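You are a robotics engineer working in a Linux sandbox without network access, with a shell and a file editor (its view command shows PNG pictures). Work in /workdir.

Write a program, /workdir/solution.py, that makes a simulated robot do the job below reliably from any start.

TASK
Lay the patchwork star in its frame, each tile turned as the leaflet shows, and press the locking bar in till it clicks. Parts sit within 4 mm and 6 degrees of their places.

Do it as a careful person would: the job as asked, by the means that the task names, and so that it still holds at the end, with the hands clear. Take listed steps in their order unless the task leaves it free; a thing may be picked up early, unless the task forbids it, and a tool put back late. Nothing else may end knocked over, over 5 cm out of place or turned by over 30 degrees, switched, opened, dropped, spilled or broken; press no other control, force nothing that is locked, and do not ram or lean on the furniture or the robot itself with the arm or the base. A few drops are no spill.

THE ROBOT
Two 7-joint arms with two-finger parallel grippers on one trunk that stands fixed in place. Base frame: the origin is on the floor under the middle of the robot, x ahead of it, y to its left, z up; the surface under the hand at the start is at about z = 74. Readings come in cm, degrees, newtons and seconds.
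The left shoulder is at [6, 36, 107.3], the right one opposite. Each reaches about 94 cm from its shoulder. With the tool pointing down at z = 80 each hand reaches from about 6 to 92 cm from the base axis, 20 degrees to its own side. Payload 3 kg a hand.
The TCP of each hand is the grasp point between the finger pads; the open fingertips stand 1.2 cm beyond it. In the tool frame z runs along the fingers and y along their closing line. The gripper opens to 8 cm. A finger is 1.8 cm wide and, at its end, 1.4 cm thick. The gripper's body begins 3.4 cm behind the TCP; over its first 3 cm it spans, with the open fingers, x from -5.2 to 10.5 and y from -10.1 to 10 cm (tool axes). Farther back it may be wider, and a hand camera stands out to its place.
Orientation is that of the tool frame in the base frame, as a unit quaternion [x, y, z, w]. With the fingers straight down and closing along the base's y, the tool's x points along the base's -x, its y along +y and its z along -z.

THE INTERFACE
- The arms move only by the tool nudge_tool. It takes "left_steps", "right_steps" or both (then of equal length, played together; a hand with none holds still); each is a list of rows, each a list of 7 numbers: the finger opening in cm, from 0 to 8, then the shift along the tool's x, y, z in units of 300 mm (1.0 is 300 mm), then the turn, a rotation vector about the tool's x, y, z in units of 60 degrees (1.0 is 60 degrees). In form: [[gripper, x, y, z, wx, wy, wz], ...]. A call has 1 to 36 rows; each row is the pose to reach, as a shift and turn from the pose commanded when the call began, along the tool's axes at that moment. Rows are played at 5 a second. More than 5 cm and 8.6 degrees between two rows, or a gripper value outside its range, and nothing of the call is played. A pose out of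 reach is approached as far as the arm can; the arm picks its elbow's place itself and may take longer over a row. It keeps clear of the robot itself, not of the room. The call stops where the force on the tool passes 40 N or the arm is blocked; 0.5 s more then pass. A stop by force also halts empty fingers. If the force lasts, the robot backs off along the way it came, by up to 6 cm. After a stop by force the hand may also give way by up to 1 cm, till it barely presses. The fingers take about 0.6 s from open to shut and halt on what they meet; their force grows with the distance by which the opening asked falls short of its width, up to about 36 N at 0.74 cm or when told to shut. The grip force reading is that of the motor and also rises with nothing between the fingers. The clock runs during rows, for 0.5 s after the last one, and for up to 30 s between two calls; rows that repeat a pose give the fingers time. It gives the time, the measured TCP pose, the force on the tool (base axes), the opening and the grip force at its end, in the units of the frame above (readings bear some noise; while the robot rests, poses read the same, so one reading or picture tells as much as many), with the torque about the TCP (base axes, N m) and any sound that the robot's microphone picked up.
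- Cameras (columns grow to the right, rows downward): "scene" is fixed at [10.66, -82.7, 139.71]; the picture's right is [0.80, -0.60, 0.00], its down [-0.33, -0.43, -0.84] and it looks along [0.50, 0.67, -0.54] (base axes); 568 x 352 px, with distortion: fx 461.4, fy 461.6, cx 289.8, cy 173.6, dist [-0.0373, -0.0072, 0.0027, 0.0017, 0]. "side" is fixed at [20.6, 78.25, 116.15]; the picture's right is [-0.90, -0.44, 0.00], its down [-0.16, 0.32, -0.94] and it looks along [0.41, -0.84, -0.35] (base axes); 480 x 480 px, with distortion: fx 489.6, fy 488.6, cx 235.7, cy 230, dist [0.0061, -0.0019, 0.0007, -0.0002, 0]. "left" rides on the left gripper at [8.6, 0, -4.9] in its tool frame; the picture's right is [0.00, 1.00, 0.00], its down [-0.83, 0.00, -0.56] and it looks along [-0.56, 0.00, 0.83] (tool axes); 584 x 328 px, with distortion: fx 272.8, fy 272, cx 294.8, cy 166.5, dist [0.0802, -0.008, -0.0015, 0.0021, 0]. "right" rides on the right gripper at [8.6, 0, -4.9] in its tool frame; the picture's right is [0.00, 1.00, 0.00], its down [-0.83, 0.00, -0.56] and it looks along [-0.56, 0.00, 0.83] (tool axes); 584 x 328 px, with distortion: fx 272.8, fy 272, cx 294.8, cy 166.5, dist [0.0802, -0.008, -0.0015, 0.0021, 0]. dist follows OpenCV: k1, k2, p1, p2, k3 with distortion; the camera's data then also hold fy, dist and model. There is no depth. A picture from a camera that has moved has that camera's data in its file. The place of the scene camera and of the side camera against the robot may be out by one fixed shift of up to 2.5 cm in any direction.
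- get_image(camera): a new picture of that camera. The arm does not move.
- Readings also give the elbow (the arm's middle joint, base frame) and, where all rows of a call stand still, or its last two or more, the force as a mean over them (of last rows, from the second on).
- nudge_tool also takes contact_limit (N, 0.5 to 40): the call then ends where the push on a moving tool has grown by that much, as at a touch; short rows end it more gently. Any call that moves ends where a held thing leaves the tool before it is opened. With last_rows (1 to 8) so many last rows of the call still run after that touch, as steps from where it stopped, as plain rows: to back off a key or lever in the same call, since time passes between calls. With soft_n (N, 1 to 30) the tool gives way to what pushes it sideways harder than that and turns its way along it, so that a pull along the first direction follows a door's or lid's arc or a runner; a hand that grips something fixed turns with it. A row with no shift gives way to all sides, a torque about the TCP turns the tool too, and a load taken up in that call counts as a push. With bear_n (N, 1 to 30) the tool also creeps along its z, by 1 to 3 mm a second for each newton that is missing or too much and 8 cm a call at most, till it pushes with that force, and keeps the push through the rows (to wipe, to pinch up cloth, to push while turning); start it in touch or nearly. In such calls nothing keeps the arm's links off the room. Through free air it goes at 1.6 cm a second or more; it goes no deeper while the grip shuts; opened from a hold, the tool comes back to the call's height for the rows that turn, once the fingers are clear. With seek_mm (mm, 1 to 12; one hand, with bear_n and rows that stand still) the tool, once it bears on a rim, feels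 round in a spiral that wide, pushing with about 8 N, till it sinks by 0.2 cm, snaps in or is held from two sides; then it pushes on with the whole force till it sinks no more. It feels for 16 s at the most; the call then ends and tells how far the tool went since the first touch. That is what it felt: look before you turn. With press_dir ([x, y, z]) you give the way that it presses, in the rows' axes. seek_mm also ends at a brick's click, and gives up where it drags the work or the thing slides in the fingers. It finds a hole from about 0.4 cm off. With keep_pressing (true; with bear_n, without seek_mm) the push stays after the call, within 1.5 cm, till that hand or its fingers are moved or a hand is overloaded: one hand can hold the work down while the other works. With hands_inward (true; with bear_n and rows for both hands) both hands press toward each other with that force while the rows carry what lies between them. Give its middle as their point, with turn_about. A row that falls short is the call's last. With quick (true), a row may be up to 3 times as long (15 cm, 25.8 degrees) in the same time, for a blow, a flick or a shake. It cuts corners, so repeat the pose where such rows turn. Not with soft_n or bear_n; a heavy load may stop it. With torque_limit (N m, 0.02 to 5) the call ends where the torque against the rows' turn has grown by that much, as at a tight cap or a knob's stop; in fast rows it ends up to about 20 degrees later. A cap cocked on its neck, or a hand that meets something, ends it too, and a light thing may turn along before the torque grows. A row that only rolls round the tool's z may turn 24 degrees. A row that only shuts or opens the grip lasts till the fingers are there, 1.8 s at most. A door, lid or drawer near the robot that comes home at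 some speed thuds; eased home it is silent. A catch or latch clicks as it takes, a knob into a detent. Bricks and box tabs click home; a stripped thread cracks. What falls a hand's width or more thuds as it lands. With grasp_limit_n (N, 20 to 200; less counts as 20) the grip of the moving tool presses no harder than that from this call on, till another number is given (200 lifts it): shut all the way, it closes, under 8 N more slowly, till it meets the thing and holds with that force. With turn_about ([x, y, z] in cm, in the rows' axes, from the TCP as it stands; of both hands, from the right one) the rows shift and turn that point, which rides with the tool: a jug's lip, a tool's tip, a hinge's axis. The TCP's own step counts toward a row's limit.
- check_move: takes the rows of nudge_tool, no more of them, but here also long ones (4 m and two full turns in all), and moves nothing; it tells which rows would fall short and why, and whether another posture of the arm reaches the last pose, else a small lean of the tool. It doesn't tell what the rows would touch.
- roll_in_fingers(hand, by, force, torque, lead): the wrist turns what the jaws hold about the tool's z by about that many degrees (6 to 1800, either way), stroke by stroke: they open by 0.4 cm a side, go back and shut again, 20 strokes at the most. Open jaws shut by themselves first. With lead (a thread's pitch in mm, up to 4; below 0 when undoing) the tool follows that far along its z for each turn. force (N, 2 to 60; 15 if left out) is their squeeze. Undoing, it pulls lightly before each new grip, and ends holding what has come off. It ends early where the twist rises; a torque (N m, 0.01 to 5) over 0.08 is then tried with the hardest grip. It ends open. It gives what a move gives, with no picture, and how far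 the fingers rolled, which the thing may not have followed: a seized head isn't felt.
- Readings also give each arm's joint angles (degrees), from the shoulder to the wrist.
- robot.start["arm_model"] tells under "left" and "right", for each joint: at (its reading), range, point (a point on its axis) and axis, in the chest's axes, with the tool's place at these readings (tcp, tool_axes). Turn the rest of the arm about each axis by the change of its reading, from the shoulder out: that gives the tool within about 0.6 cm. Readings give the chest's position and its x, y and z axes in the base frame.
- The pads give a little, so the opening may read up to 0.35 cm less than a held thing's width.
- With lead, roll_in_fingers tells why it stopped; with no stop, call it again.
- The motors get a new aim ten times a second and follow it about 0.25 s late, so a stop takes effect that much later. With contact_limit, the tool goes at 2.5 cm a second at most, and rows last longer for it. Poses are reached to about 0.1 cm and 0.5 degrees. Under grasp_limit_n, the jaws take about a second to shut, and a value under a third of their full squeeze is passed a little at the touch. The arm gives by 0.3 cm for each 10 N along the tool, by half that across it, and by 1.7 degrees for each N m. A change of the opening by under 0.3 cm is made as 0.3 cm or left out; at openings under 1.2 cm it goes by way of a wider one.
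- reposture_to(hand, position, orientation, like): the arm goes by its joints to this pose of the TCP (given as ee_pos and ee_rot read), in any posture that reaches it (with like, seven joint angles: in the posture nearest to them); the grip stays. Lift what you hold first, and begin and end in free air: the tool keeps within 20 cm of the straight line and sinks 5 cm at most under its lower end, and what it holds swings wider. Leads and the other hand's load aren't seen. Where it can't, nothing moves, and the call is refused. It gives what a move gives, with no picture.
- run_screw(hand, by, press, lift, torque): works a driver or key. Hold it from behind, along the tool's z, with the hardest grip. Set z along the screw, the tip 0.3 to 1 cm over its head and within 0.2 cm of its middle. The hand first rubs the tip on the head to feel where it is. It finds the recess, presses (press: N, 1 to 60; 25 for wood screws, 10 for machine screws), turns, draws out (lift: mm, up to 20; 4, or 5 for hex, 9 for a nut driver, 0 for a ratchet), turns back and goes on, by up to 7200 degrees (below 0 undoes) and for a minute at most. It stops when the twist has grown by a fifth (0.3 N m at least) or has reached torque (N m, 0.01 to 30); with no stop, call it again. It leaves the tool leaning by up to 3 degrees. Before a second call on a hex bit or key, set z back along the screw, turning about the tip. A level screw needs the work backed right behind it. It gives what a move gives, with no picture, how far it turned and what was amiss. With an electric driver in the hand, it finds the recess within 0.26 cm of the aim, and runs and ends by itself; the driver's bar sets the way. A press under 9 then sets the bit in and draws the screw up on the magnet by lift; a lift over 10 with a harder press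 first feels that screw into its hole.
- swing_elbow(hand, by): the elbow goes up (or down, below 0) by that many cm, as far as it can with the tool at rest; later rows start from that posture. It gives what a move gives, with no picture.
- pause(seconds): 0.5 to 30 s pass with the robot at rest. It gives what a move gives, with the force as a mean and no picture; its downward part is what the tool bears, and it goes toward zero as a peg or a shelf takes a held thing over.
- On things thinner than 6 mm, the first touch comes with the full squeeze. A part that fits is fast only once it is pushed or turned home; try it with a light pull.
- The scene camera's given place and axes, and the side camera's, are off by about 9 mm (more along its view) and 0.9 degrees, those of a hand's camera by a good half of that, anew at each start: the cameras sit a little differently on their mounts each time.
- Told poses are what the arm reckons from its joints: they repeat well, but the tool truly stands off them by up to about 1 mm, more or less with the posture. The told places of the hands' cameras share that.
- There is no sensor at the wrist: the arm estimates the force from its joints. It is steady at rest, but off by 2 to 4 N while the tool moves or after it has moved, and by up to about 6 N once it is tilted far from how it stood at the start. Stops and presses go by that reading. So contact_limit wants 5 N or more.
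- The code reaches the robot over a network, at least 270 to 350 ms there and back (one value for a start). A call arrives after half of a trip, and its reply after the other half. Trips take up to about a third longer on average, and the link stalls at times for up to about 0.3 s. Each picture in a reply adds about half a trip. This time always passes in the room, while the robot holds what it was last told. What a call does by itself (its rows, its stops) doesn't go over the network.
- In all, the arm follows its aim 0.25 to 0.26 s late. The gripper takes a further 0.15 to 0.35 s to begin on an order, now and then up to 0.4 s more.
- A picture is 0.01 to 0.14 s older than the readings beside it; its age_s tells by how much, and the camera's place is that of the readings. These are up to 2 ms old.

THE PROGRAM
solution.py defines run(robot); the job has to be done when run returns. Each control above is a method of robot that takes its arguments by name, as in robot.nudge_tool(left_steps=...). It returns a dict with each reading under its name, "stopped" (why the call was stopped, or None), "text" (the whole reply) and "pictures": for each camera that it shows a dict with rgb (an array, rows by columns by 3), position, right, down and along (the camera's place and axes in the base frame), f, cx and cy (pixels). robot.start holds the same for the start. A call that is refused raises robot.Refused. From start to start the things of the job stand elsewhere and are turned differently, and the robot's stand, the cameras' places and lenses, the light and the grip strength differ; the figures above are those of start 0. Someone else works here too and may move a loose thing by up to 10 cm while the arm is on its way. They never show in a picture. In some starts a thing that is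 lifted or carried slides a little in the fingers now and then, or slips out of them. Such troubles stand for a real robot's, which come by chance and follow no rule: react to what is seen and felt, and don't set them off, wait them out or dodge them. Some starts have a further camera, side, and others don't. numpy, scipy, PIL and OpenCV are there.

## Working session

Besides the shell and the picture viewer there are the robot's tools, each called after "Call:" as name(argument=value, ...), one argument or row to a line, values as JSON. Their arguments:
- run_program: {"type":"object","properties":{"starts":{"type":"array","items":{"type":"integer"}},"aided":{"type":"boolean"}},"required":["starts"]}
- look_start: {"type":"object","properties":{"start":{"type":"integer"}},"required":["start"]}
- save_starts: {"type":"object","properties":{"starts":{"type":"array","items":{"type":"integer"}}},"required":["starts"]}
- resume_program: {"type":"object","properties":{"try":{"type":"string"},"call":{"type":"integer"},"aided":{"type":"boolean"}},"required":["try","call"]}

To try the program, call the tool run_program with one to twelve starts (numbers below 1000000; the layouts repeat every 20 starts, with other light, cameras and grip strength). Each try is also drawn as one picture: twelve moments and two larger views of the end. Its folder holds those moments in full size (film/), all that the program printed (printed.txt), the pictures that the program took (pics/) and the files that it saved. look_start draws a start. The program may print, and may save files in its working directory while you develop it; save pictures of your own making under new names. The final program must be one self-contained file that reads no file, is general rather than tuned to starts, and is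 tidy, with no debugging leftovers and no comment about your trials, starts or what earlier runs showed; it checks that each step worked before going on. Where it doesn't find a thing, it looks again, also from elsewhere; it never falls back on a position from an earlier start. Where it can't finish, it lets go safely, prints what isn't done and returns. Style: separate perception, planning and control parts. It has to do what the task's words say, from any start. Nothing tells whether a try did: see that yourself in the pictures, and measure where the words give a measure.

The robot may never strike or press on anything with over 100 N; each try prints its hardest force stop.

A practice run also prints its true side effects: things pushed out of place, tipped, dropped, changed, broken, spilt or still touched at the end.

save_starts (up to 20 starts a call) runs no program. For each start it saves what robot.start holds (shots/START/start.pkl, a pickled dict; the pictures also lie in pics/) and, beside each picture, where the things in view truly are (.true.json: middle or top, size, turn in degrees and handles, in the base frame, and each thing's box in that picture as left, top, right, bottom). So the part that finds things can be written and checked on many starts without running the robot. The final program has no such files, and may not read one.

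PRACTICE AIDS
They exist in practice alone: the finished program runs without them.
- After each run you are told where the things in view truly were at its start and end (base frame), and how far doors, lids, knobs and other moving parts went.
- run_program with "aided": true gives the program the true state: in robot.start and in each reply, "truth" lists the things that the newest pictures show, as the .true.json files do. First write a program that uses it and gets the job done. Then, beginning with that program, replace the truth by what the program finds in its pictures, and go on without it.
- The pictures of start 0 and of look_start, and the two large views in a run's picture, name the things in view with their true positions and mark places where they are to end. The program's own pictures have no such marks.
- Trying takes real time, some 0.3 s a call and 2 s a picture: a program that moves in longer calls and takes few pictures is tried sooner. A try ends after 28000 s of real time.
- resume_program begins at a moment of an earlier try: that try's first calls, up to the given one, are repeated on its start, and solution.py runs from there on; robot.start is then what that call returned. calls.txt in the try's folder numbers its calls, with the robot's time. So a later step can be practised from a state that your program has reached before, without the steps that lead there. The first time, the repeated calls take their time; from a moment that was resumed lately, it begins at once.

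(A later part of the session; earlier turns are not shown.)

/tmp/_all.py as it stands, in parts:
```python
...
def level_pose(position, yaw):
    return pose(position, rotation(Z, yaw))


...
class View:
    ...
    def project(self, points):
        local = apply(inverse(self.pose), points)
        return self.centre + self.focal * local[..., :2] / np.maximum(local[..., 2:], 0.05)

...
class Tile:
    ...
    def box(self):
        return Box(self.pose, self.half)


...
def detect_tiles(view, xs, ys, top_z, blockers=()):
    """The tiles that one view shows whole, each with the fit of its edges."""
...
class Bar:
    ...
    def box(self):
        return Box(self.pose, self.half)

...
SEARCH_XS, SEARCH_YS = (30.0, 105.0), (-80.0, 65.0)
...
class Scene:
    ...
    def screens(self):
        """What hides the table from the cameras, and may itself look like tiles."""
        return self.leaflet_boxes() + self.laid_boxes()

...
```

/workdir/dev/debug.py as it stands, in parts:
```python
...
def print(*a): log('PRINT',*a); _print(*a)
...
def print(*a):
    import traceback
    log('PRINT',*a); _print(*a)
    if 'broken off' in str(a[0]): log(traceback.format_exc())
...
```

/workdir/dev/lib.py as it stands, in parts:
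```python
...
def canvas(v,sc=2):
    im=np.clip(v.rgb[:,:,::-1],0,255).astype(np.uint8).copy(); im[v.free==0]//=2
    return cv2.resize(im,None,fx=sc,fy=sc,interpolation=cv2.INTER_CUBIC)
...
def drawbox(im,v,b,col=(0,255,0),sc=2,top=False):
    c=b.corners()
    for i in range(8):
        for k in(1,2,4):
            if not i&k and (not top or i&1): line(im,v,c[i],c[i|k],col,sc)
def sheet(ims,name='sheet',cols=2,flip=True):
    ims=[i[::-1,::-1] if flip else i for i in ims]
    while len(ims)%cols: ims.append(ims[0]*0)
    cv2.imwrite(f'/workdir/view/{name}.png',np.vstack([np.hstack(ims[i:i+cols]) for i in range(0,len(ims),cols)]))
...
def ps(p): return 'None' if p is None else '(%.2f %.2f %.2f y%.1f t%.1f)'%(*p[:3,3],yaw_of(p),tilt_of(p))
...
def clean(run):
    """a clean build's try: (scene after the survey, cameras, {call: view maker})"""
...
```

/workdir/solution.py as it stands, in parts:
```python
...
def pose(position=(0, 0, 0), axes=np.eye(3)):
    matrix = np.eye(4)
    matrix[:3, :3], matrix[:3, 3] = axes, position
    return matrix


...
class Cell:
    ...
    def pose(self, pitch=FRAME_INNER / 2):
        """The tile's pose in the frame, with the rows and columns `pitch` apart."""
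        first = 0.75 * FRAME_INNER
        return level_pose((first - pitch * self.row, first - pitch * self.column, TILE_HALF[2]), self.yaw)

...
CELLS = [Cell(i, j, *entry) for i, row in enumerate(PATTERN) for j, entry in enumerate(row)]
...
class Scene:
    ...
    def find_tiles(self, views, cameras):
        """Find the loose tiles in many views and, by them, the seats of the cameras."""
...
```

Call:
run_program(
  starts=[111,112,114,115,117,118,121,122,123,124,125,126],
)

```text
start 111: the program ran to its end; ended at 1004 s after 596 calls; force stops 0; side effects: none; picture: runs/031_start111/film.png
truly, at the start (base frame, cm): plain tile middle [63.8, 30.6, 75.9], turned -73.0 degrees; star point tile middle [84.9, 41.8, 75.9], turned 81.0 degrees; star point tile middle [84.7, -32.3, 75.9], turned -121.0 degrees; plain tile middle [55.1, 20.2, 75.5], turned -40.0 degrees; star point tile middle [70.8, 22.4, 75.9], turned 78.0 degrees; pinwheel tile middle [55.1, -16.6, 75.4], turned 78.0 degrees; pinwheel tile middle [77.7, 34.4, 75.9], turned 71.0 degrees; star point tile middle [82.5, -17.8, 75.9], turned -92.0 degrees; star point tile middle [81.7, 22.7, 75.9], turned -84.0 degrees; pinwheel tile middle [89.0, 34.8, 75.5], turned 67.0 degrees; pinwheel tile middle [76.0, -32.8, 75.9], turned -32.0 degrees; star point tile middle [72.2, -15.9, 75.9], turned 175.0 degrees; plain tile middle [84.8, -24.6, 75.9], turned 111.0 degrees; star point tile middle [72.1, 41.0, 75.9], turned 95.0 degrees; star point tile middle [72.4, -23.9, 75.9], turned 3.0 degrees; plain tile middle [60.5, -34.4, 75.9], turned 66.0 degrees
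truly, at the end (base frame, cm): plain tile middle [79.0, 7.9, 76.7], turned 0.0 degrees; star point tile middle [65.8, 3.4, 76.7], turned 0.0 degrees; star point tile middle [70.1, 7.8, 76.7], turned -180.0 degrees; plain tile middle [65.7, 7.8, 76.7], turned 90.0 degrees; star point tile middle [79.0, 3.4, 76.7], turned 90.0 degrees; pinwheel tile middle [74.7, -1.0, 76.7], turned 0.0 degrees; pinwheel tile middle [70.2, 3.4, 76.7], turned -180.0 degrees; star point tile middle [74.6, -5.5, 76.7], turned -1.0 degrees; star point tile middle [65.8, -1.0, 76.7], turned -90.0 degrees; pinwheel tile middle [70.3, -1.0, 76.7], turned -90.0 degrees; pinwheel tile middle [74.6, 3.4, 76.7], turned 90.0 degrees; star point tile middle [79.1, -1.0, 76.7], turned 180.0 degrees; plain tile middle [65.7, -5.4, 76.7], turned -180.0 degrees; star point tile middle [70.2, -5.4, 76.7], turned 90.0 degrees; star point tile middle [74.5, 7.8, 76.7], turned -90.0 degrees; plain tile middle [79.0, -5.5, 76.7], turned 89.0 degrees
the star tile of row 1, place 3: the tile was not where it had been seen
the star tile of row 1, place 3: the tile slipped out of the fingers
the star tile of row 4, place 2: seen from near, the grip had no room
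The star is laid and the bar has clicked home.

start 112: the program ran to its end; ended at 1815 s after 990 calls; force stops 0; side effects: none; picture: runs/031_start112/film.png
truly, at the start (base frame, cm): plain tile middle [52.7, -15.2, 75.9], turned 0.0 degrees; star point tile middle [73.5, 7.1, 75.9], turned -87.0 degrees; star point tile middle [78.7, -43.9, 75.9], turned 151.0 degrees; plain tile middle [50.8, -4.9, 75.5], turned 10.0 degrees; star point tile middle [67.0, 16.1, 75.9], turned 3.0 degrees; pinwheel tile middle [59.8, -25.0, 75.9], turned 34.0 degrees; pinwheel tile middle [68.8, 30.4, 75.9], turned 147.0 degrees; star point tile middle [77.9, -25.3, 75.9], turned -36.0 degrees; star point tile middle [83.8, 18.6, 75.6], turned 142.0 degrees; pinwheel tile middle [74.4, 16.9, 75.9], turned -116.0 degrees; pinwheel tile middle [67.1, -42.0, 75.9], turned -176.0 degrees; star point tile middle [67.2, -25.9, 75.9], turned 175.0 degrees; plain tile middle [75.9, -33.8, 75.9], turned -178.0 degrees; star point tile middle [84.6, 26.3, 75.5], turned -46.0 degrees; star point tile middle [67.4, -33.9, 75.9], turned 3.0 degrees; plain tile middle [58.0, -40.8, 75.9], turned 160.0 degrees
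truly, at the end (base frame, cm): plain tile middle [74.0, -2.2, 76.7], turned -90.0 degrees; star point tile middle [74.0, -11.0, 76.7], turned -180.0 degrees; star point tile middle [65.2, -2.2, 76.7], turned -180.0 degrees; plain tile middle [74.1, -15.4, 76.7], turned 90.0 degrees; star point tile middle [74.0, -6.6, 76.7], turned 90.0 degrees; pinwheel tile middle [69.6, -6.6, 76.7], turned 90.0 degrees; pinwheel tile middle [65.2, -11.0, 76.7], turned -90.0 degrees; star point tile middle [65.1, -15.5, 76.7], turned 90.0 degrees; star point tile middle [93.3, 16.2, 74.9], turned 141.0 degrees; pinwheel tile middle [65.2, -6.6, 76.7], turned -180.0 degrees; pinwheel tile middle [69.6, -11.0, 76.7], turned 0.0 degrees; star point tile middle [69.6, -2.2, 76.7], turned -90.0 degrees; plain tile middle [60.7, -2.2, 76.7], turned -90.0 degrees; star point tile middle [60.7, -6.6, 76.7], turned 0.0 degrees; star point tile middle [69.7, -15.5, 76.7], turned 0.0 degrees; plain tile middle [58.0, -40.8, 75.9], turned 160.0 degrees
the star tile of row 3, place 4: the tile was not where it had been seen
the star tile of row 4, place 3: no way was found to get hold of it
the star tile of row 4, place 3: no way was found to get hold of it
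the star tile of row 4, place 3: no way was found to get hold of it
the star tile of row 4, place 3: no way was found to get hold of it
the star tile of row 4, place 3: no way was found to get hold of it
the star tile of row 4, place 3: no way was found to get hold of it
the star tile of row 4, place 3: no way was found to get hold of it
the star tile of row 4, place 3: no way was found to get hold of it
the star tile of row 4, place 3: no way was found to get hold of it
the star tile of row 4, place 3: no way was found to get hold of it
the star tile of row 4, place 3: no way was found to get hold of it
the star tile of row 4, place 3: no way was found to get hold of it
the star tile of row 4, place 3: no way was found to get hold of it
the star tile of row 4, place 3: no way was found to get hold of it
the star tile of row 4, place 3: no way was found to get hold of it
Not done: the star tile of row 4, place 3 is not in its place; the plain tile of row 4, place 4 is not in its place; the locking bar has not clicked home.

start 114: the program ran to its end; ended at 964 s after 547 calls; force stops 0; side effects: none; picture: runs/031_start114/film.png
truly, at the start (base frame, cm): plain tile middle [45.8, 23.9, 75.5], turned -175.0 degrees; star point tile middle [57.9, 29.0, 75.9], turned -15.0 degrees; star point tile middle [78.4, -37.4, 75.6], turned 172.0 degrees; plain tile middle [46.4, -1.5, 75.6], turned 108.0 degrees; star point tile middle [66.3, 17.6, 75.9], turned 171.0 degrees; pinwheel tile middle [50.5, -28.3, 75.9], turned 156.0 degrees; pinwheel tile middle [66.7, 37.1, 75.9], turned 12.0 degrees; star point tile middle [72.7, -18.7, 75.9], turned -23.0 degrees; star point tile middle [74.7, 20.7, 75.9], turned 9.0 degrees; pinwheel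 tile middle [59.2, 37.0, 75.9], turned -16.0 degrees; pinwheel tile middle [69.1, -27.2, 75.9], turned 92.0 degrees; star point tile middle [61.4, -20.1, 75.9], turned -167.0 degrees; plain tile middle [69.2, -37.0, 75.9], turned 128.0 degrees; star point tile middle [74.2, 29.1, 75.9], turned -107.0 degrees; star point tile middle [75.5, -29.2, 75.9], turned 3.0 degrees; plain tile middle [51.8, -19.7, 75.9], turned 55.0 degrees
truly, at the end (base frame, cm): plain tile middle [55.7, -10.5, 76.7], turned -90.0 degrees; star point tile middle [64.6, 2.8, 76.7], turned -90.0 degrees; star point tile middle [55.7, -6.0, 76.7], turned -90.0 degrees; plain tile middle [69.1, 2.8, 76.7], turned 0.0 degrees; star point tile middle [69.1, -6.0, 76.7], turned -180.0 degrees; pinwheel tile middle [64.6, -1.6, 76.7], turned 90.0 degrees; pinwheel tile middle [60.1, -6.0, 76.7], turned -90.0 degrees; star point tile middle [60.1, -10.5, 76.7], turned 90.0 degrees; star point tile middle [60.1, 2.8, 76.7], turned -180.0 degrees; pinwheel tile middle [60.2, -1.6, 76.7], turned -180.0 degrees; pinwheel tile middle [64.6, -6.0, 76.7], turned 0.0 degrees; star point tile middle [69.1, -1.6, 76.7], turned 90.0 degrees; plain tile middle [55.7, 2.8, 76.7], turned 90.0 degrees; star point tile middle [64.5, -10.5, 76.7], turned 1.0 degrees; star point tile middle [55.7, -1.6, 76.7], turned 0.0 degrees; plain tile middle [69.0, -10.5, 76.7], turned -90.0 degrees
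the pinwheel tile of row 2, place 3: the tile slipped out of the fingers
The star is laid and the bar has clicked home.

start 115: the program ran to its end; ended at 1080 s after 631 calls; force stops 0; side effects: none; picture: runs/031_start115/film.png
truly, at the start (base frame, cm): plain tile middle [45.0, -13.5, 75.5], turned 127.0 degrees; star point tile middle [72.7, 11.3, 75.9], turned -92.0 degrees; star point tile middle [78.3, -44.3, 75.6], turned 82.0 degrees; plain tile middle [56.3, 18.7, 75.9], turned -132.0 degrees; star point tile middle [71.3, 18.0, 75.9], turned -78.0 degrees; pinwheel tile middle [47.6, -25.0, 75.9], turned 4.0 degrees; pinwheel tile middle [78.7, 19.9, 75.5], turned 172.0 degrees; star point tile middle [72.7, -29.2, 75.9], turned -18.0 degrees; star point tile middle [66.0, 31.5, 75.9], turned 40.0 degrees; pinwheel tile middle [63.7, 14.9, 75.9], turned -81.0 degrees; pinwheel tile middle [59.9, -40.9, 75.9], turned 85.0 degrees; star point tile middle [62.2, -25.9, 75.9], turned 175.0 degrees; plain tile middle [75.2, -51.4, 75.9], turned 93.0 degrees; star point tile middle [77.1, 28.3, 75.9], turned -115.0 degrees; star point tile middle [62.4, -33.9, 75.9], turned 3.0 degrees; plain tile middle [46.8, -34.0, 75.8], turned 37.0 degrees
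truly, at the end (base frame, cm): plain tile middle [69.1, -2.1, 76.7], turned -90.0 degrees; star point tile middle [69.1, -10.9, 76.7], turned 180.0 degrees; star point tile middle [55.9, -11.0, 76.7], turned -90.0 degrees; plain tile middle [69.1, -15.4, 76.7], turned 90.0 degrees; star point tile middle [64.6, -2.1, 76.7], turned -90.0 degrees; pinwheel tile middle [64.6, -6.5, 76.7], turned 90.0 degrees; pinwheel tile middle [60.3, -10.9, 76.7], turned -90.0 degrees; star point tile middle [60.3, -15.4, 76.7], turned 90.0 degrees; star point tile middle [64.7, -15.4, 76.7], turned 0.0 degrees; pinwheel tile middle [64.7, -10.9, 76.7], turned 0.0 degrees; pinwheel tile middle [60.1, -6.5, 76.7], turned -180.0 degrees; star point tile middle [60.1, -2.1, 76.7], turned 180.0 degrees; plain tile middle [55.7, -2.1, 76.7], turned -180.0 degrees; star point tile middle [69.0, -6.5, 76.7], turned 90.0 degrees; star point tile middle [55.7, -6.5, 76.7], turned 0.0 degrees; plain tile middle [55.9, -15.5, 76.7], turned 90.0 degrees
the plain tile of row 1, place 1: the tile slipped out of the fingers
the plain tile of row 1, place 1: the tile slipped out of the fingers
The star is laid and the bar has clicked home.

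start 117: the program ran to its end; ended at 965 s after 560 calls; force stops 0; side effects: none; picture: runs/031_start117/film.png
truly, at the start (base frame, cm): plain tile middle [47.0, 10.4, 75.8], turned 159.0 degrees; star point tile middle [79.9, 32.3, 75.4], turned 159.0 degrees; star point tile middle [78.4, -39.3, 75.6], turned 90.0 degrees; plain tile middle [51.8, 18.4, 75.9], turned 23.0 degrees; star point tile middle [60.8, 35.7, 75.9], turned -123.0 degrees; pinwheel tile middle [52.3, -31.0, 75.9], turned 59.0 degrees; pinwheel tile middle [78.5, 22.8, 75.6], turned -142.0 degrees; star point tile middle [72.1, -22.1, 75.9], turned -26.0 degrees; star point tile middle [63.5, 13.2, 75.9], turned -7.0 degrees; pinwheel tile middle [60.1, 20.7, 75.9], turned -96.0 degrees; pinwheel tile middle [62.1, -37.0, 75.9], turned -176.0 degrees; star point tile middle [62.9, -18.8, 75.9], turned 57.0 degrees; plain tile middle [70.8, -39.3, 75.9], turned -171.0 degrees; star point tile middle [72.0, 37.6, 75.9], turned -108.0 degrees; star point tile middle [62.4, -28.9, 75.9], turned 3.0 degrees; plain tile middle [51.2, -39.1, 75.9], turned 60.0 degrees
truly, at the end (base frame, cm): plain tile middle [69.1, -10.4, 76.7], turned -90.0 degrees; star point tile middle [55.7, -6.1, 76.7], turned -90.0 degrees; star point tile middle [55.6, -1.7, 76.7], turned 0.0 degrees; plain tile middle [69.1, 2.8, 76.7], turned -90.0 degrees; star point tile middle [64.5, 2.8, 76.7], turned -90.0 degrees; pinwheel tile middle [64.5, -6.0, 76.7], turned 0.0 degrees; pinwheel tile middle [60.1, -6.1, 76.7], turned -90.0 degrees; star point tile middle [60.1, -10.6, 76.7], turned 90.0 degrees; star point tile middle [68.9, -6.0, 76.7], turned 180.0 degrees; pinwheel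 tile middle [64.5, -1.6, 76.7], turned 90.0 degrees; pinwheel tile middle [60.1, -1.7, 76.7], turned 180.0 degrees; star point tile middle [69.0, -1.6, 76.7], turned 90.0 degrees; plain tile middle [55.6, 2.7, 76.7], turned -90.0 degrees; star point tile middle [64.7, -10.5, 76.7], turned 0.0 degrees; star point tile middle [60.0, 2.8, 76.7], turned 180.0 degrees; plain tile middle [55.7, -10.6, 76.7], turned 90.0 degrees
The star is laid and the bar has clicked home.

start 118: the program ran to its end; ended at 1237 s after 707 calls; force stops 0; side effects: none; picture: runs/031_start118/film.png
truly, at the start (base frame, cm): plain tile middle [54.6, 36.1, 75.9], turned 110.0 degrees; star point tile middle [74.4, 41.1, 75.9], turned 140.0 degrees; star point tile middle [71.4, -23.2, 75.9], turned -89.0 degrees; plain tile middle [46.4, 31.1, 75.7], turned -17.0 degrees; star point tile middle [66.8, 43.5, 75.9], turned 72.0 degrees; pinwheel tile middle [55.4, -24.4, 75.9], turned -124.0 degrees; pinwheel tile middle [58.6, 43.0, 75.9], turned -95.0 degrees; star point tile middle [70.9, -15.9, 75.9], turned -4.0 degrees; star point tile middle [58.2, 18.9, 75.9], turned 152.0 degrees; pinwheel tile middle [78.8, 32.8, 75.5], turned 22.0 degrees; pinwheel tile middle [78.3, -32.0, 75.6], turned -178.0 degrees; star point tile middle [62.2, -15.9, 75.9], turned 175.0 degrees; plain tile middle [65.1, -23.7, 75.9], turned 90.0 degrees; star point tile middle [66.5, 20.8, 75.9], turned 98.0 degrees; star point tile middle [61.1, -33.8, 75.9], turned 12.0 degrees; plain tile middle [46.0, -26.6, 75.6], turned 66.0 degrees
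truly, at the end (base frame, cm): plain tile middle [69.0, 7.8, 76.7], turned 0.0 degrees; star point tile middle [60.1, 7.8, 76.7], turned 180.0 degrees; star point tile middle [55.8, 3.1, 76.7], turned 0.0 degrees; plain tile middle [55.8, -5.7, 76.7], turned -90.0 degrees; star point tile middle [64.6, -5.4, 76.7], turned 0.0 degrees; pinwheel tile middle [64.6, 3.4, 76.7], turned 90.0 degrees; pinwheel tile middle [64.6, -1.0, 76.7], turned 0.0 degrees; star point tile middle [60.2, -5.7, 76.7], turned 90.0 degrees; star point tile middle [69.0, 3.4, 76.7], turned 90.0 degrees; pinwheel tile middle [60.2, -1.1, 76.7], turned -90.0 degrees; pinwheel tile middle [60.2, 3.4, 76.7], turned 180.0 degrees; star point tile middle [69.0, -1.1, 76.7], turned 180.0 degrees; plain tile middle [55.7, 7.6, 76.7], turned 180.0 degrees; star point tile middle [64.5, 7.8, 76.7], turned -90.0 degrees; star point tile middle [55.8, -1.3, 76.7], turned -90.0 degrees; plain tile middle [69.0, -5.5, 76.7], turned 180.0 degrees
the star tile of row 1, place 2: the tile was not where it had been seen
the star tile of row 2, place 4: the tile slipped out of the fingers
the star tile of row 2, place 4: the tile slipped out of the fingers
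the star tile of row 3, place 1: the tile was not where it had been seen
the star tile of row 4, place 2: the tile slipped out of the fingers
The star is laid and the bar has clicked home.

start 121: the program ran to its end; ended at 1004 s after 587 calls; force stops 0; side effects: none; picture: runs/031_start121/film.png
truly, at the start (base frame, cm): plain tile middle [46.7, 26.2, 75.8], turned 54.0 degrees; star point tile middle [62.5, 13.3, 75.9], turned 1.0 degrees; star point tile middle [70.7, -36.7, 75.9], turned -94.0 degrees; plain tile middle [55.8, 13.3, 75.9], turned 8.0 degrees; star point tile middle [62.0, 21.1, 75.9], turned 3.0 degrees; pinwheel tile middle [46.0, -17.7, 75.6], turned 16.0 degrees; pinwheel tile middle [79.2, 25.0, 75.5], turned -132.0 degrees; star point tile middle [70.9, -20.9, 75.9], turned -4.0 degrees; star point tile middle [60.7, 36.9, 75.9], turned -117.0 degrees; pinwheel tile middle [69.4, 37.9, 75.9], turned -104.0 degrees; pinwheel tile middle [62.1, -37.0, 75.9], turned -176.0 degrees; star point tile middle [64.3, -20.0, 75.9], turned 119.0 degrees; plain tile middle [72.7, -28.4, 75.9], turned -164.0 degrees; star point tile middle [68.3, 29.4, 75.9], turned 34.0 degrees; star point tile middle [63.8, -29.7, 75.9], turned 141.0 degrees; plain tile middle [54.6, -34.3, 75.9], turned -17.0 degrees
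truly, at the end (base frame, cm): plain tile middle [55.6, -10.5, 76.7], turned 0.0 degrees; star point tile middle [68.9, -1.5, 76.7], turned 90.0 degrees; star point tile middle [60.0, -10.5, 76.7], turned 90.0 degrees; plain tile middle [68.9, 2.9, 76.7], turned -90.0 degrees; star point tile middle [68.9, -5.9, 76.7], turned -180.0 degrees; pinwheel tile middle [60.1, -5.9, 76.7], turned -90.0 degrees; pinwheel tile middle [60.1, -1.5, 76.7], turned -180.0 degrees; star point tile middle [55.6, -6.1, 76.7], turned -90.0 degrees; star point tile middle [60.0, 2.9, 76.7], turned -180.0 degrees; pinwheel tile middle [64.5, -5.9, 76.7], turned 0.0 degrees; pinwheel tile middle [64.5, -1.5, 76.7], turned 90.0 degrees; star point tile middle [64.4, 2.9, 76.7], turned -90.0 degrees; plain tile middle [68.9, -10.5, 76.7], turned -90.0 degrees; star point tile middle [64.5, -10.3, 76.7], turned 0.0 degrees; star point tile middle [55.7, -1.7, 76.7], turned 0.0 degrees; plain tile middle [55.5, 2.7, 76.7], turned 0.0 degrees
the star tile of row 3, place 4: the fingers didn't get hold of the tile
The star is laid and the bar has clicked home.

start 122: the program ran to its end; ended at 901 s after 513 calls; force stops 0; side effects: none; picture: runs/031_start122/film.png
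truly, at the start (base frame, cm): plain tile middle [54.0, -10.0, 74.9], turned 61.0 degrees; star point tile middle [72.5, 13.3, 75.9], turned 1.0 degrees; star point tile middle [83.5, -30.9, 75.9], turned 176.0 degrees; plain tile middle [58.1, 28.7, 75.9], turned 118.0 degrees; star point tile middle [74.8, 38.5, 75.9], turned -141.0 degrees; pinwheel tile middle [58.9, -32.9, 75.9], turned -9.0 degrees; pinwheel tile middle [69.0, 31.2, 75.9], turned 168.0 degrees; star point tile middle [80.9, -20.9, 75.9], turned -4.0 degrees; star point tile middle [78.0, 21.7, 75.9], turned 23.0 degrees; pinwheel tile middle [69.5, 20.7, 75.9], turned 5.0 degrees; pinwheel tile middle [72.1, -37.0, 75.9], turned -176.0 degrees; star point tile middle [73.9, -21.2, 75.9], turned -67.0 degrees; plain tile middle [88.4, -39.5, 75.6], turned -172.0 degrees; star point tile middle [80.2, 11.7, 75.9], turned 38.0 degrees; star point tile middle [77.6, -29.5, 75.9], turned 92.0 degrees; plain tile middle [54.0, -24.3, 74.9], turned -104.0 degrees
truly, at the end (base frame, cm): plain tile middle [79.1, 2.8, 76.7], turned -180.0 degrees; star point tile middle [79.1, -1.6, 76.7], turned 90.0 degrees; star point tile middle [74.6, 2.8, 76.7], turned -90.0 degrees; plain tile middle [65.7, 2.8, 76.7], turned 0.0 degrees; star point tile middle [70.2, 2.8, 76.7], turned -180.0 degrees; pinwheel tile middle [74.6, -1.6, 76.7], turned 90.0 degrees; pinwheel tile middle [70.2, -6.0, 76.7], turned -90.0 degrees; star point tile middle [65.8, -6.0, 76.7], turned -90.0 degrees; star point tile middle [70.2, -10.5, 76.7], turned 90.0 degrees; pinwheel tile middle [70.1, -1.6, 76.7], turned -180.0 degrees; pinwheel tile middle [74.6, -6.0, 76.7], turned 0.0 degrees; star point tile middle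 [79.1, -6.1, 76.7], turned -180.0 degrees; plain tile middle [65.8, -10.5, 76.7], turned -90.0 degrees; star point tile middle [65.7, -1.6, 76.7], turned 0.0 degrees; star point tile middle [74.7, -10.5, 76.7], turned 0.0 degrees; plain tile middle [79.1, -10.6, 76.7], turned -180.0 degrees
The star is laid and the bar has clicked home.

start 123: the program ran to its end; ended at 959 s after 554 calls; force stops 0; side effects: none; picture: runs/031_start123/film.png
truly, at the start (base frame, cm): plain tile middle [51.8, 25.5, 75.7], turned 83.0 degrees; star point tile middle [75.8, 25.0, 75.9], turned 51.0 degrees; star point tile middle [74.8, -25.3, 75.9], turned 63.0 degrees; plain tile middle [51.4, 16.5, 75.6], turned -20.0 degrees; star point tile middle [83.8, 27.2, 75.6], turned 139.0 degrees; pinwheel tile middle [52.4, -21.7, 75.9], turned -65.0 degrees; pinwheel tile middle [63.4, 37.6, 75.9], turned -111.0 degrees; star point tile middle [78.5, -18.0, 75.9], turned -100.0 degrees; star point tile middle [78.2, 42.9, 75.9], turned 81.0 degrees; pinwheel tile middle [70.4, 16.9, 75.9], turned 33.0 degrees; pinwheel tile middle [67.1, -32.0, 75.9], turned -176.0 degrees; star point tile middle [66.0, -14.3, 75.9], turned 83.0 degrees; plain tile middle [81.7, -32.5, 75.9], turned -178.0 degrees; star point tile middle [70.9, 40.2, 75.9], turned -142.0 degrees; star point tile middle [65.1, -23.0, 75.9], turned -116.0 degrees; plain tile middle [56.5, -12.8, 75.9], turned 93.0 degrees
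truly, at the end (base frame, cm): plain tile middle [60.7, -5.6, 76.7], turned -179.0 degrees; star point tile middle [69.6, -5.5, 76.7], turned 1.0 degrees; star point tile middle [65.1, -5.6, 76.7], turned 90.0 degrees; plain tile middle [74.0, -5.5, 76.7], turned 91.0 degrees; star point tile middle [60.7, -1.2, 76.7], turned -90.0 degrees; pinwheel tile middle [69.5, -1.1, 76.7], turned 0.0 degrees; pinwheel tile middle [65.1, -1.1, 76.7], turned -90.0 degrees; star point tile middle [60.6, 3.2, 76.7], turned 1.0 degrees; star point tile middle [69.4, 7.7, 76.7], turned -89.0 degrees; pinwheel tile middle [69.4, 3.3, 76.7], turned 90.0 degrees; pinwheel tile middle [65.0, 3.3, 76.7], turned -179.0 degrees; star point tile middle [73.9, 3.4, 76.7], turned 91.0 degrees; plain tile middle [60.6, 7.6, 76.7], turned -89.0 degrees; star point tile middle [73.9, -1.1, 76.7], turned -179.0 degrees; star point tile middle [65.0, 7.7, 76.7], turned -179.0 degrees; plain tile middle [73.9, 7.8, 76.7], turned 91.0 degrees
the pinwheel tile of row 2, place 2: the tile was not where it had been seen
The star is laid and the bar has clicked home.

start 124: the program ran to its end; ended at 1060 s after 590 calls; force stops 0; side effects: none; picture: runs/031_start124/film.png
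truly, at the start (base frame, cm): plain tile middle [45.3, 0.7, 75.5], turned -118.0 degrees; star point tile middle [59.1, 23.3, 75.9], turned -51.0 degrees; star point tile middle [70.7, -26.7, 75.9], turned -94.0 degrees; plain tile middle [51.8, 42.1, 75.9], turned 126.0 degrees; star point tile middle [66.3, 47.5, 75.9], turned 25.0 degrees; pinwheel tile middle [44.6, -10.6, 74.9], turned 3.0 degrees; pinwheel tile middle [65.6, 32.4, 75.9], turned -155.0 degrees; star point tile middle [70.9, -10.9, 75.9], turned -4.0 degrees; star point tile middle [74.8, 46.7, 75.9], turned 119.0 degrees; pinwheel tile middle [71.9, 24.4, 75.9], turned -155.0 degrees; pinwheel tile middle [64.7, -23.4, 75.9], turned 1.0 degrees; star point tile middle [63.4, -14.6, 75.9], turned -12.0 degrees; plain tile middle [73.4, -18.5, 75.9], turned 5.0 degrees; star point tile middle [77.7, 32.2, 75.8], turned 48.0 degrees; star point tile middle [77.8, -28.7, 75.8], turned -141.0 degrees; plain tile middle [55.2, -26.1, 75.9], turned -29.0 degrees
truly, at the end (base frame, cm): plain tile middle [69.0, 12.8, 76.7], turned 180.0 degrees; star point tile middle [69.1, 3.9, 76.7], turned 180.0 degrees; star point tile middle [55.8, 8.4, 76.7], turned 0.0 degrees; plain tile middle [69.0, -0.6, 76.7], turned 0.0 degrees; star point tile middle [64.6, 12.8, 76.7], turned -90.0 degrees; pinwheel tile middle [64.7, 8.4, 76.7], turned 90.0 degrees; pinwheel tile middle [64.7, 3.9, 76.7], turned 0.0 degrees; star point tile middle [60.2, -0.5, 76.7], turned 90.0 degrees; star point tile middle [64.6, -0.5, 76.7], turned -1.0 degrees; pinwheel tile middle [60.3, 3.9, 76.7], turned -90.0 degrees; pinwheel tile middle [60.3, 8.4, 76.7], turned -180.0 degrees; star point tile middle [69.1, 8.3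, 76.7], turned 90.0 degrees; plain tile middle [55.7, 12.8, 76.7], turned 90.0 degrees; star point tile middle [55.9, 3.9, 76.7], turned -90.0 degrees; star point tile middle [60.1, 12.8, 76.7], turned -180.0 degrees; plain tile middle [55.8, -0.5, 76.7], turned 0.0 degrees
the plain tile of row 1, place 4: seen from near, the grip had no room
the star tile of row 3, place 1: the tile was not where it had been seen
the plain tile of row 4, place 4: seen from near, the grip had no room
The star is laid and the bar has clicked home.

start 125: the program ran to its end; ended at 887 s after 538 calls; force stops 0; side effects: none; picture: runs/031_start125/film.png
truly, at the start (base frame, cm): plain tile middle [45.5, 26.0, 75.5], turned 50.0 degrees; star point tile middle [61.4, 24.4, 75.9], turned -180.0 degrees; star point tile middle [74.1, -28.2, 75.9], turned 63.0 degrees; plain tile middle [54.4, 26.1, 75.9], turned 117.0 degrees; star point tile middle [69.3, 37.8, 75.9], turned -87.0 degrees; pinwheel tile middle [46.5, 3.2, 75.7], turned 27.0 degrees; pinwheel tile middle [59.6, 38.8, 75.9], turned 179.0 degrees; star point tile middle [70.9, -10.9, 75.9], turned -4.0 degrees; star point tile middle [76.6, 31.4, 75.9], turned 51.0 degrees; pinwheel tile middle [63.3, 31.2, 75.9], turned -177.0 degrees; pinwheel tile middle [59.9, -29.6, 75.9], turned 94.0 degrees; star point tile middle [62.2, -10.9, 75.9], turned 175.0 degrees; plain tile middle [70.9, -18.8, 75.9], turned -178.0 degrees; star point tile middle [66.3, 45.7, 75.9], turned -66.0 degrees; star point tile middle [64.5, -17.5, 75.9], turned 108.0 degrees; plain tile middle [51.5, -19.5, 75.9], turned -103.0 degrees
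truly, at the end (base frame, cm): plain tile middle [55.8, -0.5, 76.7], turned 0.0 degrees; star point tile middle [69.0, 4.0, 76.7], turned 180.0 degrees; star point tile middle [55.8, 4.0, 76.7], turned -90.0 degrees; plain tile middle [69.0, 12.8, 76.7], turned 180.0 degrees; star point tile middle [64.6, 12.8, 76.7], turned -90.0 degrees; pinwheel tile middle [64.6, 8.4, 76.7], turned 90.0 degrees; pinwheel tile middle [60.2, 8.4, 76.7], turned 180.0 degrees; star point tile middle [60.2, -0.5, 76.7], turned 90.0 degrees; star point tile middle [55.7, 8.4, 76.7], turned 0.0 degrees; pinwheel tile middle [64.6, 4.0, 76.7], turned 0.0 degrees; pinwheel tile middle [60.2, 3.9, 76.7], turned -90.0 degrees; star point tile middle [69.0, 8.4, 76.7], turned 90.0 degrees; plain tile middle [55.7, 12.8, 76.7], turned -90.0 degrees; star point tile middle [64.6, -0.5, 76.7], turned 0.0 degrees; star point tile middle [60.2, 12.8, 76.7], turned 180.0 degrees; plain tile middle [69.0, -0.5, 76.7], turned 0.0 degrees
The star is laid and the bar has clicked home.

start 126: the program ran to its end; ended at 987 s after 570 calls; force stops 0; side effects: none; picture: runs/031_start126/film.png
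truly, at the start (base frame, cm): plain tile middle [49.0, 0.2, 74.9], turned 158.0 degrees; star point tile middle [67.5, 8.3, 75.9], turned 1.0 degrees; star point tile middle [82.6, -42.5, 75.8], turned 118.0 degrees; plain tile middle [60.9, 6.1, 75.9], turned 44.0 degrees; star point tile middle [73.5, 30.7, 75.9], turned 66.0 degrees; pinwheel tile middle [50.4, -35.4, 75.5], turned 66.0 degrees; pinwheel tile middle [69.4, 22.8, 75.9], turned -60.0 degrees; star point tile middle [75.9, -25.9, 75.9], turned -4.0 degrees; star point tile middle [69.5, 15.1, 75.9], turned 16.0 degrees; pinwheel tile middle [77.1, 13.0, 75.9], turned 10.0 degrees; pinwheel tile middle [67.1, -42.0, 75.9], turned -176.0 degrees; star point tile middle [67.2, -25.9, 75.9], turned 175.0 degrees; plain tile middle [77.8, -33.1, 75.9], turned 66.0 degrees; star point tile middle [76.7, 20.2, 75.9], turned -9.0 degrees; star point tile middle [65.7, -35.6, 75.9], turned -86.0 degrees; plain tile middle [55.3, -46.5, 75.9], turned -71.0 degrees
truly, at the end (base frame, cm): plain tile middle [73.8, -1.8, 76.7], turned -91.0 degrees; star point tile middle [69.3, -15.0, 76.7], turned 0.0 degrees; star point tile middle [60.4, -10.5, 76.7], turned -91.0 degrees; plain tile middle [73.7, -15.0, 76.7], turned 90.0 degrees; star point tile middle [65.0, -1.7, 76.7], turned 179.0 degrees; pinwheel tile middle [69.4, -6.1, 76.7], turned 90.0 degrees; pinwheel tile middle [65.0, -6.1, 76.7], turned 179.0 degrees; star point tile middle [60.6, -6.1, 76.7], turned -1.0 degrees; star point tile middle [64.9, -14.9, 76.7], turned 90.0 degrees; pinwheel tile middle [65.0, -10.5, 76.7], turned -91.0 degrees; pinwheel tile middle [69.4, -10.5, 76.7], turned -1.0 degrees; star point tile middle [73.8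, -10.6, 76.7], turned 179.0 degrees; plain tile middle [60.6, -1.6, 76.7], turned 90.0 degrees; star point tile middle [73.8, -6.2, 76.7], turned 90.0 degrees; star point tile middle [69.4, -1.7, 76.7], turned -91.0 degrees; plain tile middle [60.4, -15.0, 76.7], turned -1.0 degrees
The star is laid and the bar has clicked home.
```

```bash
cd /workdir; cp solution.py dev/good031.py
cat > dev/t71.py <<'EOF'
exec(open('/workdir/dev/lib.py').read())
sc,cams,V=clean('031_start112')
for c in CELLS[:14]: sc.laid[c]=c.pose(4.43)
calls=sorted(V); print(calls[-140:-100])
vs=[V[c]() for c in calls[-12:]]
sc.find_tiles(vs,[])
print(ps(sc.frame),ps(sc.leaflet),ps(sc.mat.pose),sc.mat.half,[t.kind[:3]+ps(t.pose) for t in sc.loose])
pickle.dump((sc,cams),open('/tmp/sc112.pk','wb'))
ims=[canvas(v,1) for v in vs[:8]]
sheet(ims)
EOF
python3 dev/t71.py; sed -n 1,30p dev/src/54_bar_plan.py >/dev/null
```

```text
[515, 520, 523, 526, 529, 534, 537, 540, 543, 546, 549, 554, 557, 560, 565, 568, 571, 574, 577, 580, 583, 588, 591, 594, 597, 602, 605, 608, 611, 614, 617, 620, 625, 628, 631, 634, 639, 642, 645, 648]
(67.36 -8.90 75.87 y0.1 t0.0) (83.92 -8.34 74.07 y-0.8 t0.0) (67.40 -8.87 74.57 y0.2 t0.0) [14.92 42.8   0.5 ] ['pla(58.06 -40.66 75.97 y70.3 t0.0)', 'pla(64.10 59.42 80.84 y39.6 t49.2)']
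```

View /workdir/runs/031_start112/film.png

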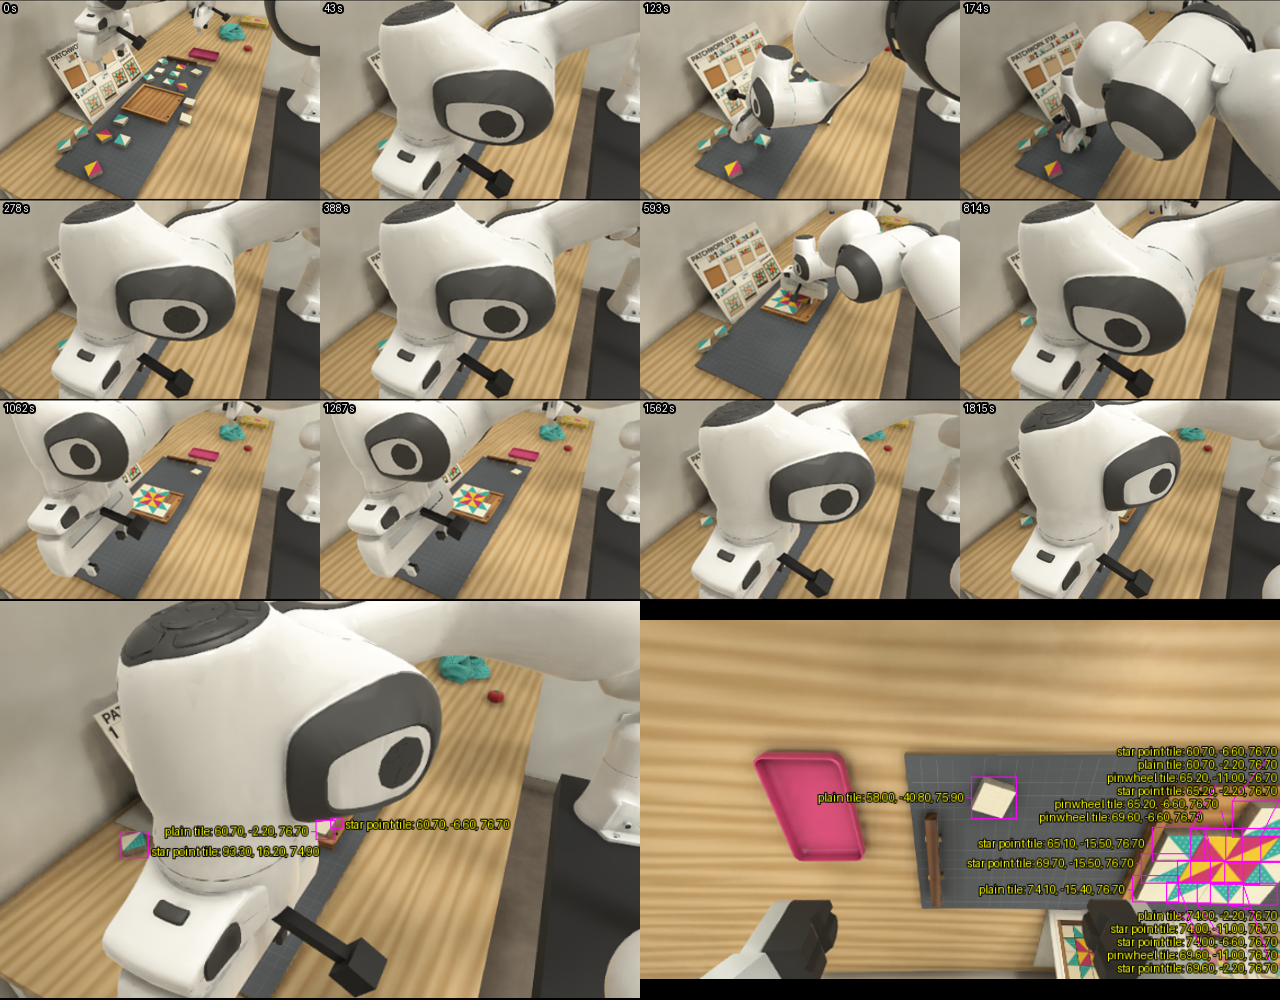

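```bash
cd /workdir; cat > dev/t71.py <<'EOF'
exec(open('/workdir/dev/lib.py').read())
sc,cams,V=clean('031_start112')
for c in CELLS[:14]: sc.laid[c]=c.pose(4.43)
calls=sorted(V)
T=Tile('star',level_pose((93.3,16.2,74.95),141))
ims=[]
for c in calls:
    if c<470 or c>700: continue
    v=V[c]()
    u=v.project(T.pose[None,:3,3])[0]
    if 0<u[0]<584 and 0<u[1]<328 and (T.pose[:3,3]-v.eye)@v.pose[:3,2]>0 if hasattr(v,'pose') else 0<u[0]<584 and 0<u[1]<328:
        f=[t.kind[:3]+ps(t.pose) for t,_ in detect_tiles(v,SEARCH_XS,SEARCH_YS,sc.tile_top_z,sc.screens())]
        print(c,v.eye,u,f)
        im=canvas(v,1); drawbox(im,v,T.box(),sc=1,top=True); im=im[::-1,::-1].copy(); cv2.putText(im,str(c),(4,320),0,0.6,(0,255,0),2); ims.append(im)
sheet(ims[:8],flip=False)
EOF
python3 dev/t71.py
```

```text
472 [ 63.28 -15.8  110.98] [493.22 270.51] []
486 [ 63.    16.18 111.61] [296.09 267.95] ['sta(93.33 16.17 74.91 y140.9 t0.8)']
489 [ 63.03  42.21 111.63] [137.04 268.62] []
497 [ 59.78  -8.62 100.72] [479.86 327.29] []
509 [ 57.29 -22.76 111.06] [525.13 298.95] ['pla(58.08 -40.42 76.33 y71.6 t3.2)']
523 [ 56.86  23.23 111.51] [255.82 298.05] ['sta(92.87 16.23 75.34 y139.6 t2.1)', 'pla(83.60 10.48 75.04 y79.5 t20.0)']
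526 [ 56.98  49.19 111.69] [102.59 297.46] []
534 [ 59.8   -8.6  100.68] [479.4  326.41] []
557 [ 68.01  35.18 111.51] [174.77 243.16] ['pla(77.22 61.62 76.84 y-17.9 t40.6)']
565 [ 59.74  -8.63 100.56] [479.85 327.09] []
577 [ 63.28 -15.83 110.98] [493.3  270.57] []
591 [ 62.97  16.21 111.54] [295.65 268.17] ['sta(93.08 16.15 75.22 y140.9 t1.5)']
594 [ 63.02  42.13 111.69] [137.35 268.34] []
602 [ 59.83  -8.66 100.63] [480.81 327.44] []
614 [ 57.29 -22.77 111.02] [525.86 299.69] ['pla(58.08 -40.38 76.44 y71.0 t2.6)']
628 [ 57.03  23.14 111.64] [256.39 295.8 ] ['sta(92.83 16.26 75.38 y139.9 t1.9)', 'pla(82.96 10.87 75.95 y81.4 t20.6)']
631 [ 57.04  49.11 111.71] [103.6  297.94] []
639 [ 59.73  -8.57 100.67] [479.36 326.8 ] []
662 [ 67.99  35.3  111.61] [174.84 243.01] []
670 [ 59.71  -8.57 100.65] [480.12 326.03] []
682 [ 63.25 -15.69 111.03] [492.95 269.19] []
696 [ 63.03  16.16 111.62] [296.67 267.66] ['sta(93.00 16.17 75.25 y140.3 t2.8)']
699 [ 63.06  42.16 111.66] [137.96 268.05] []
```

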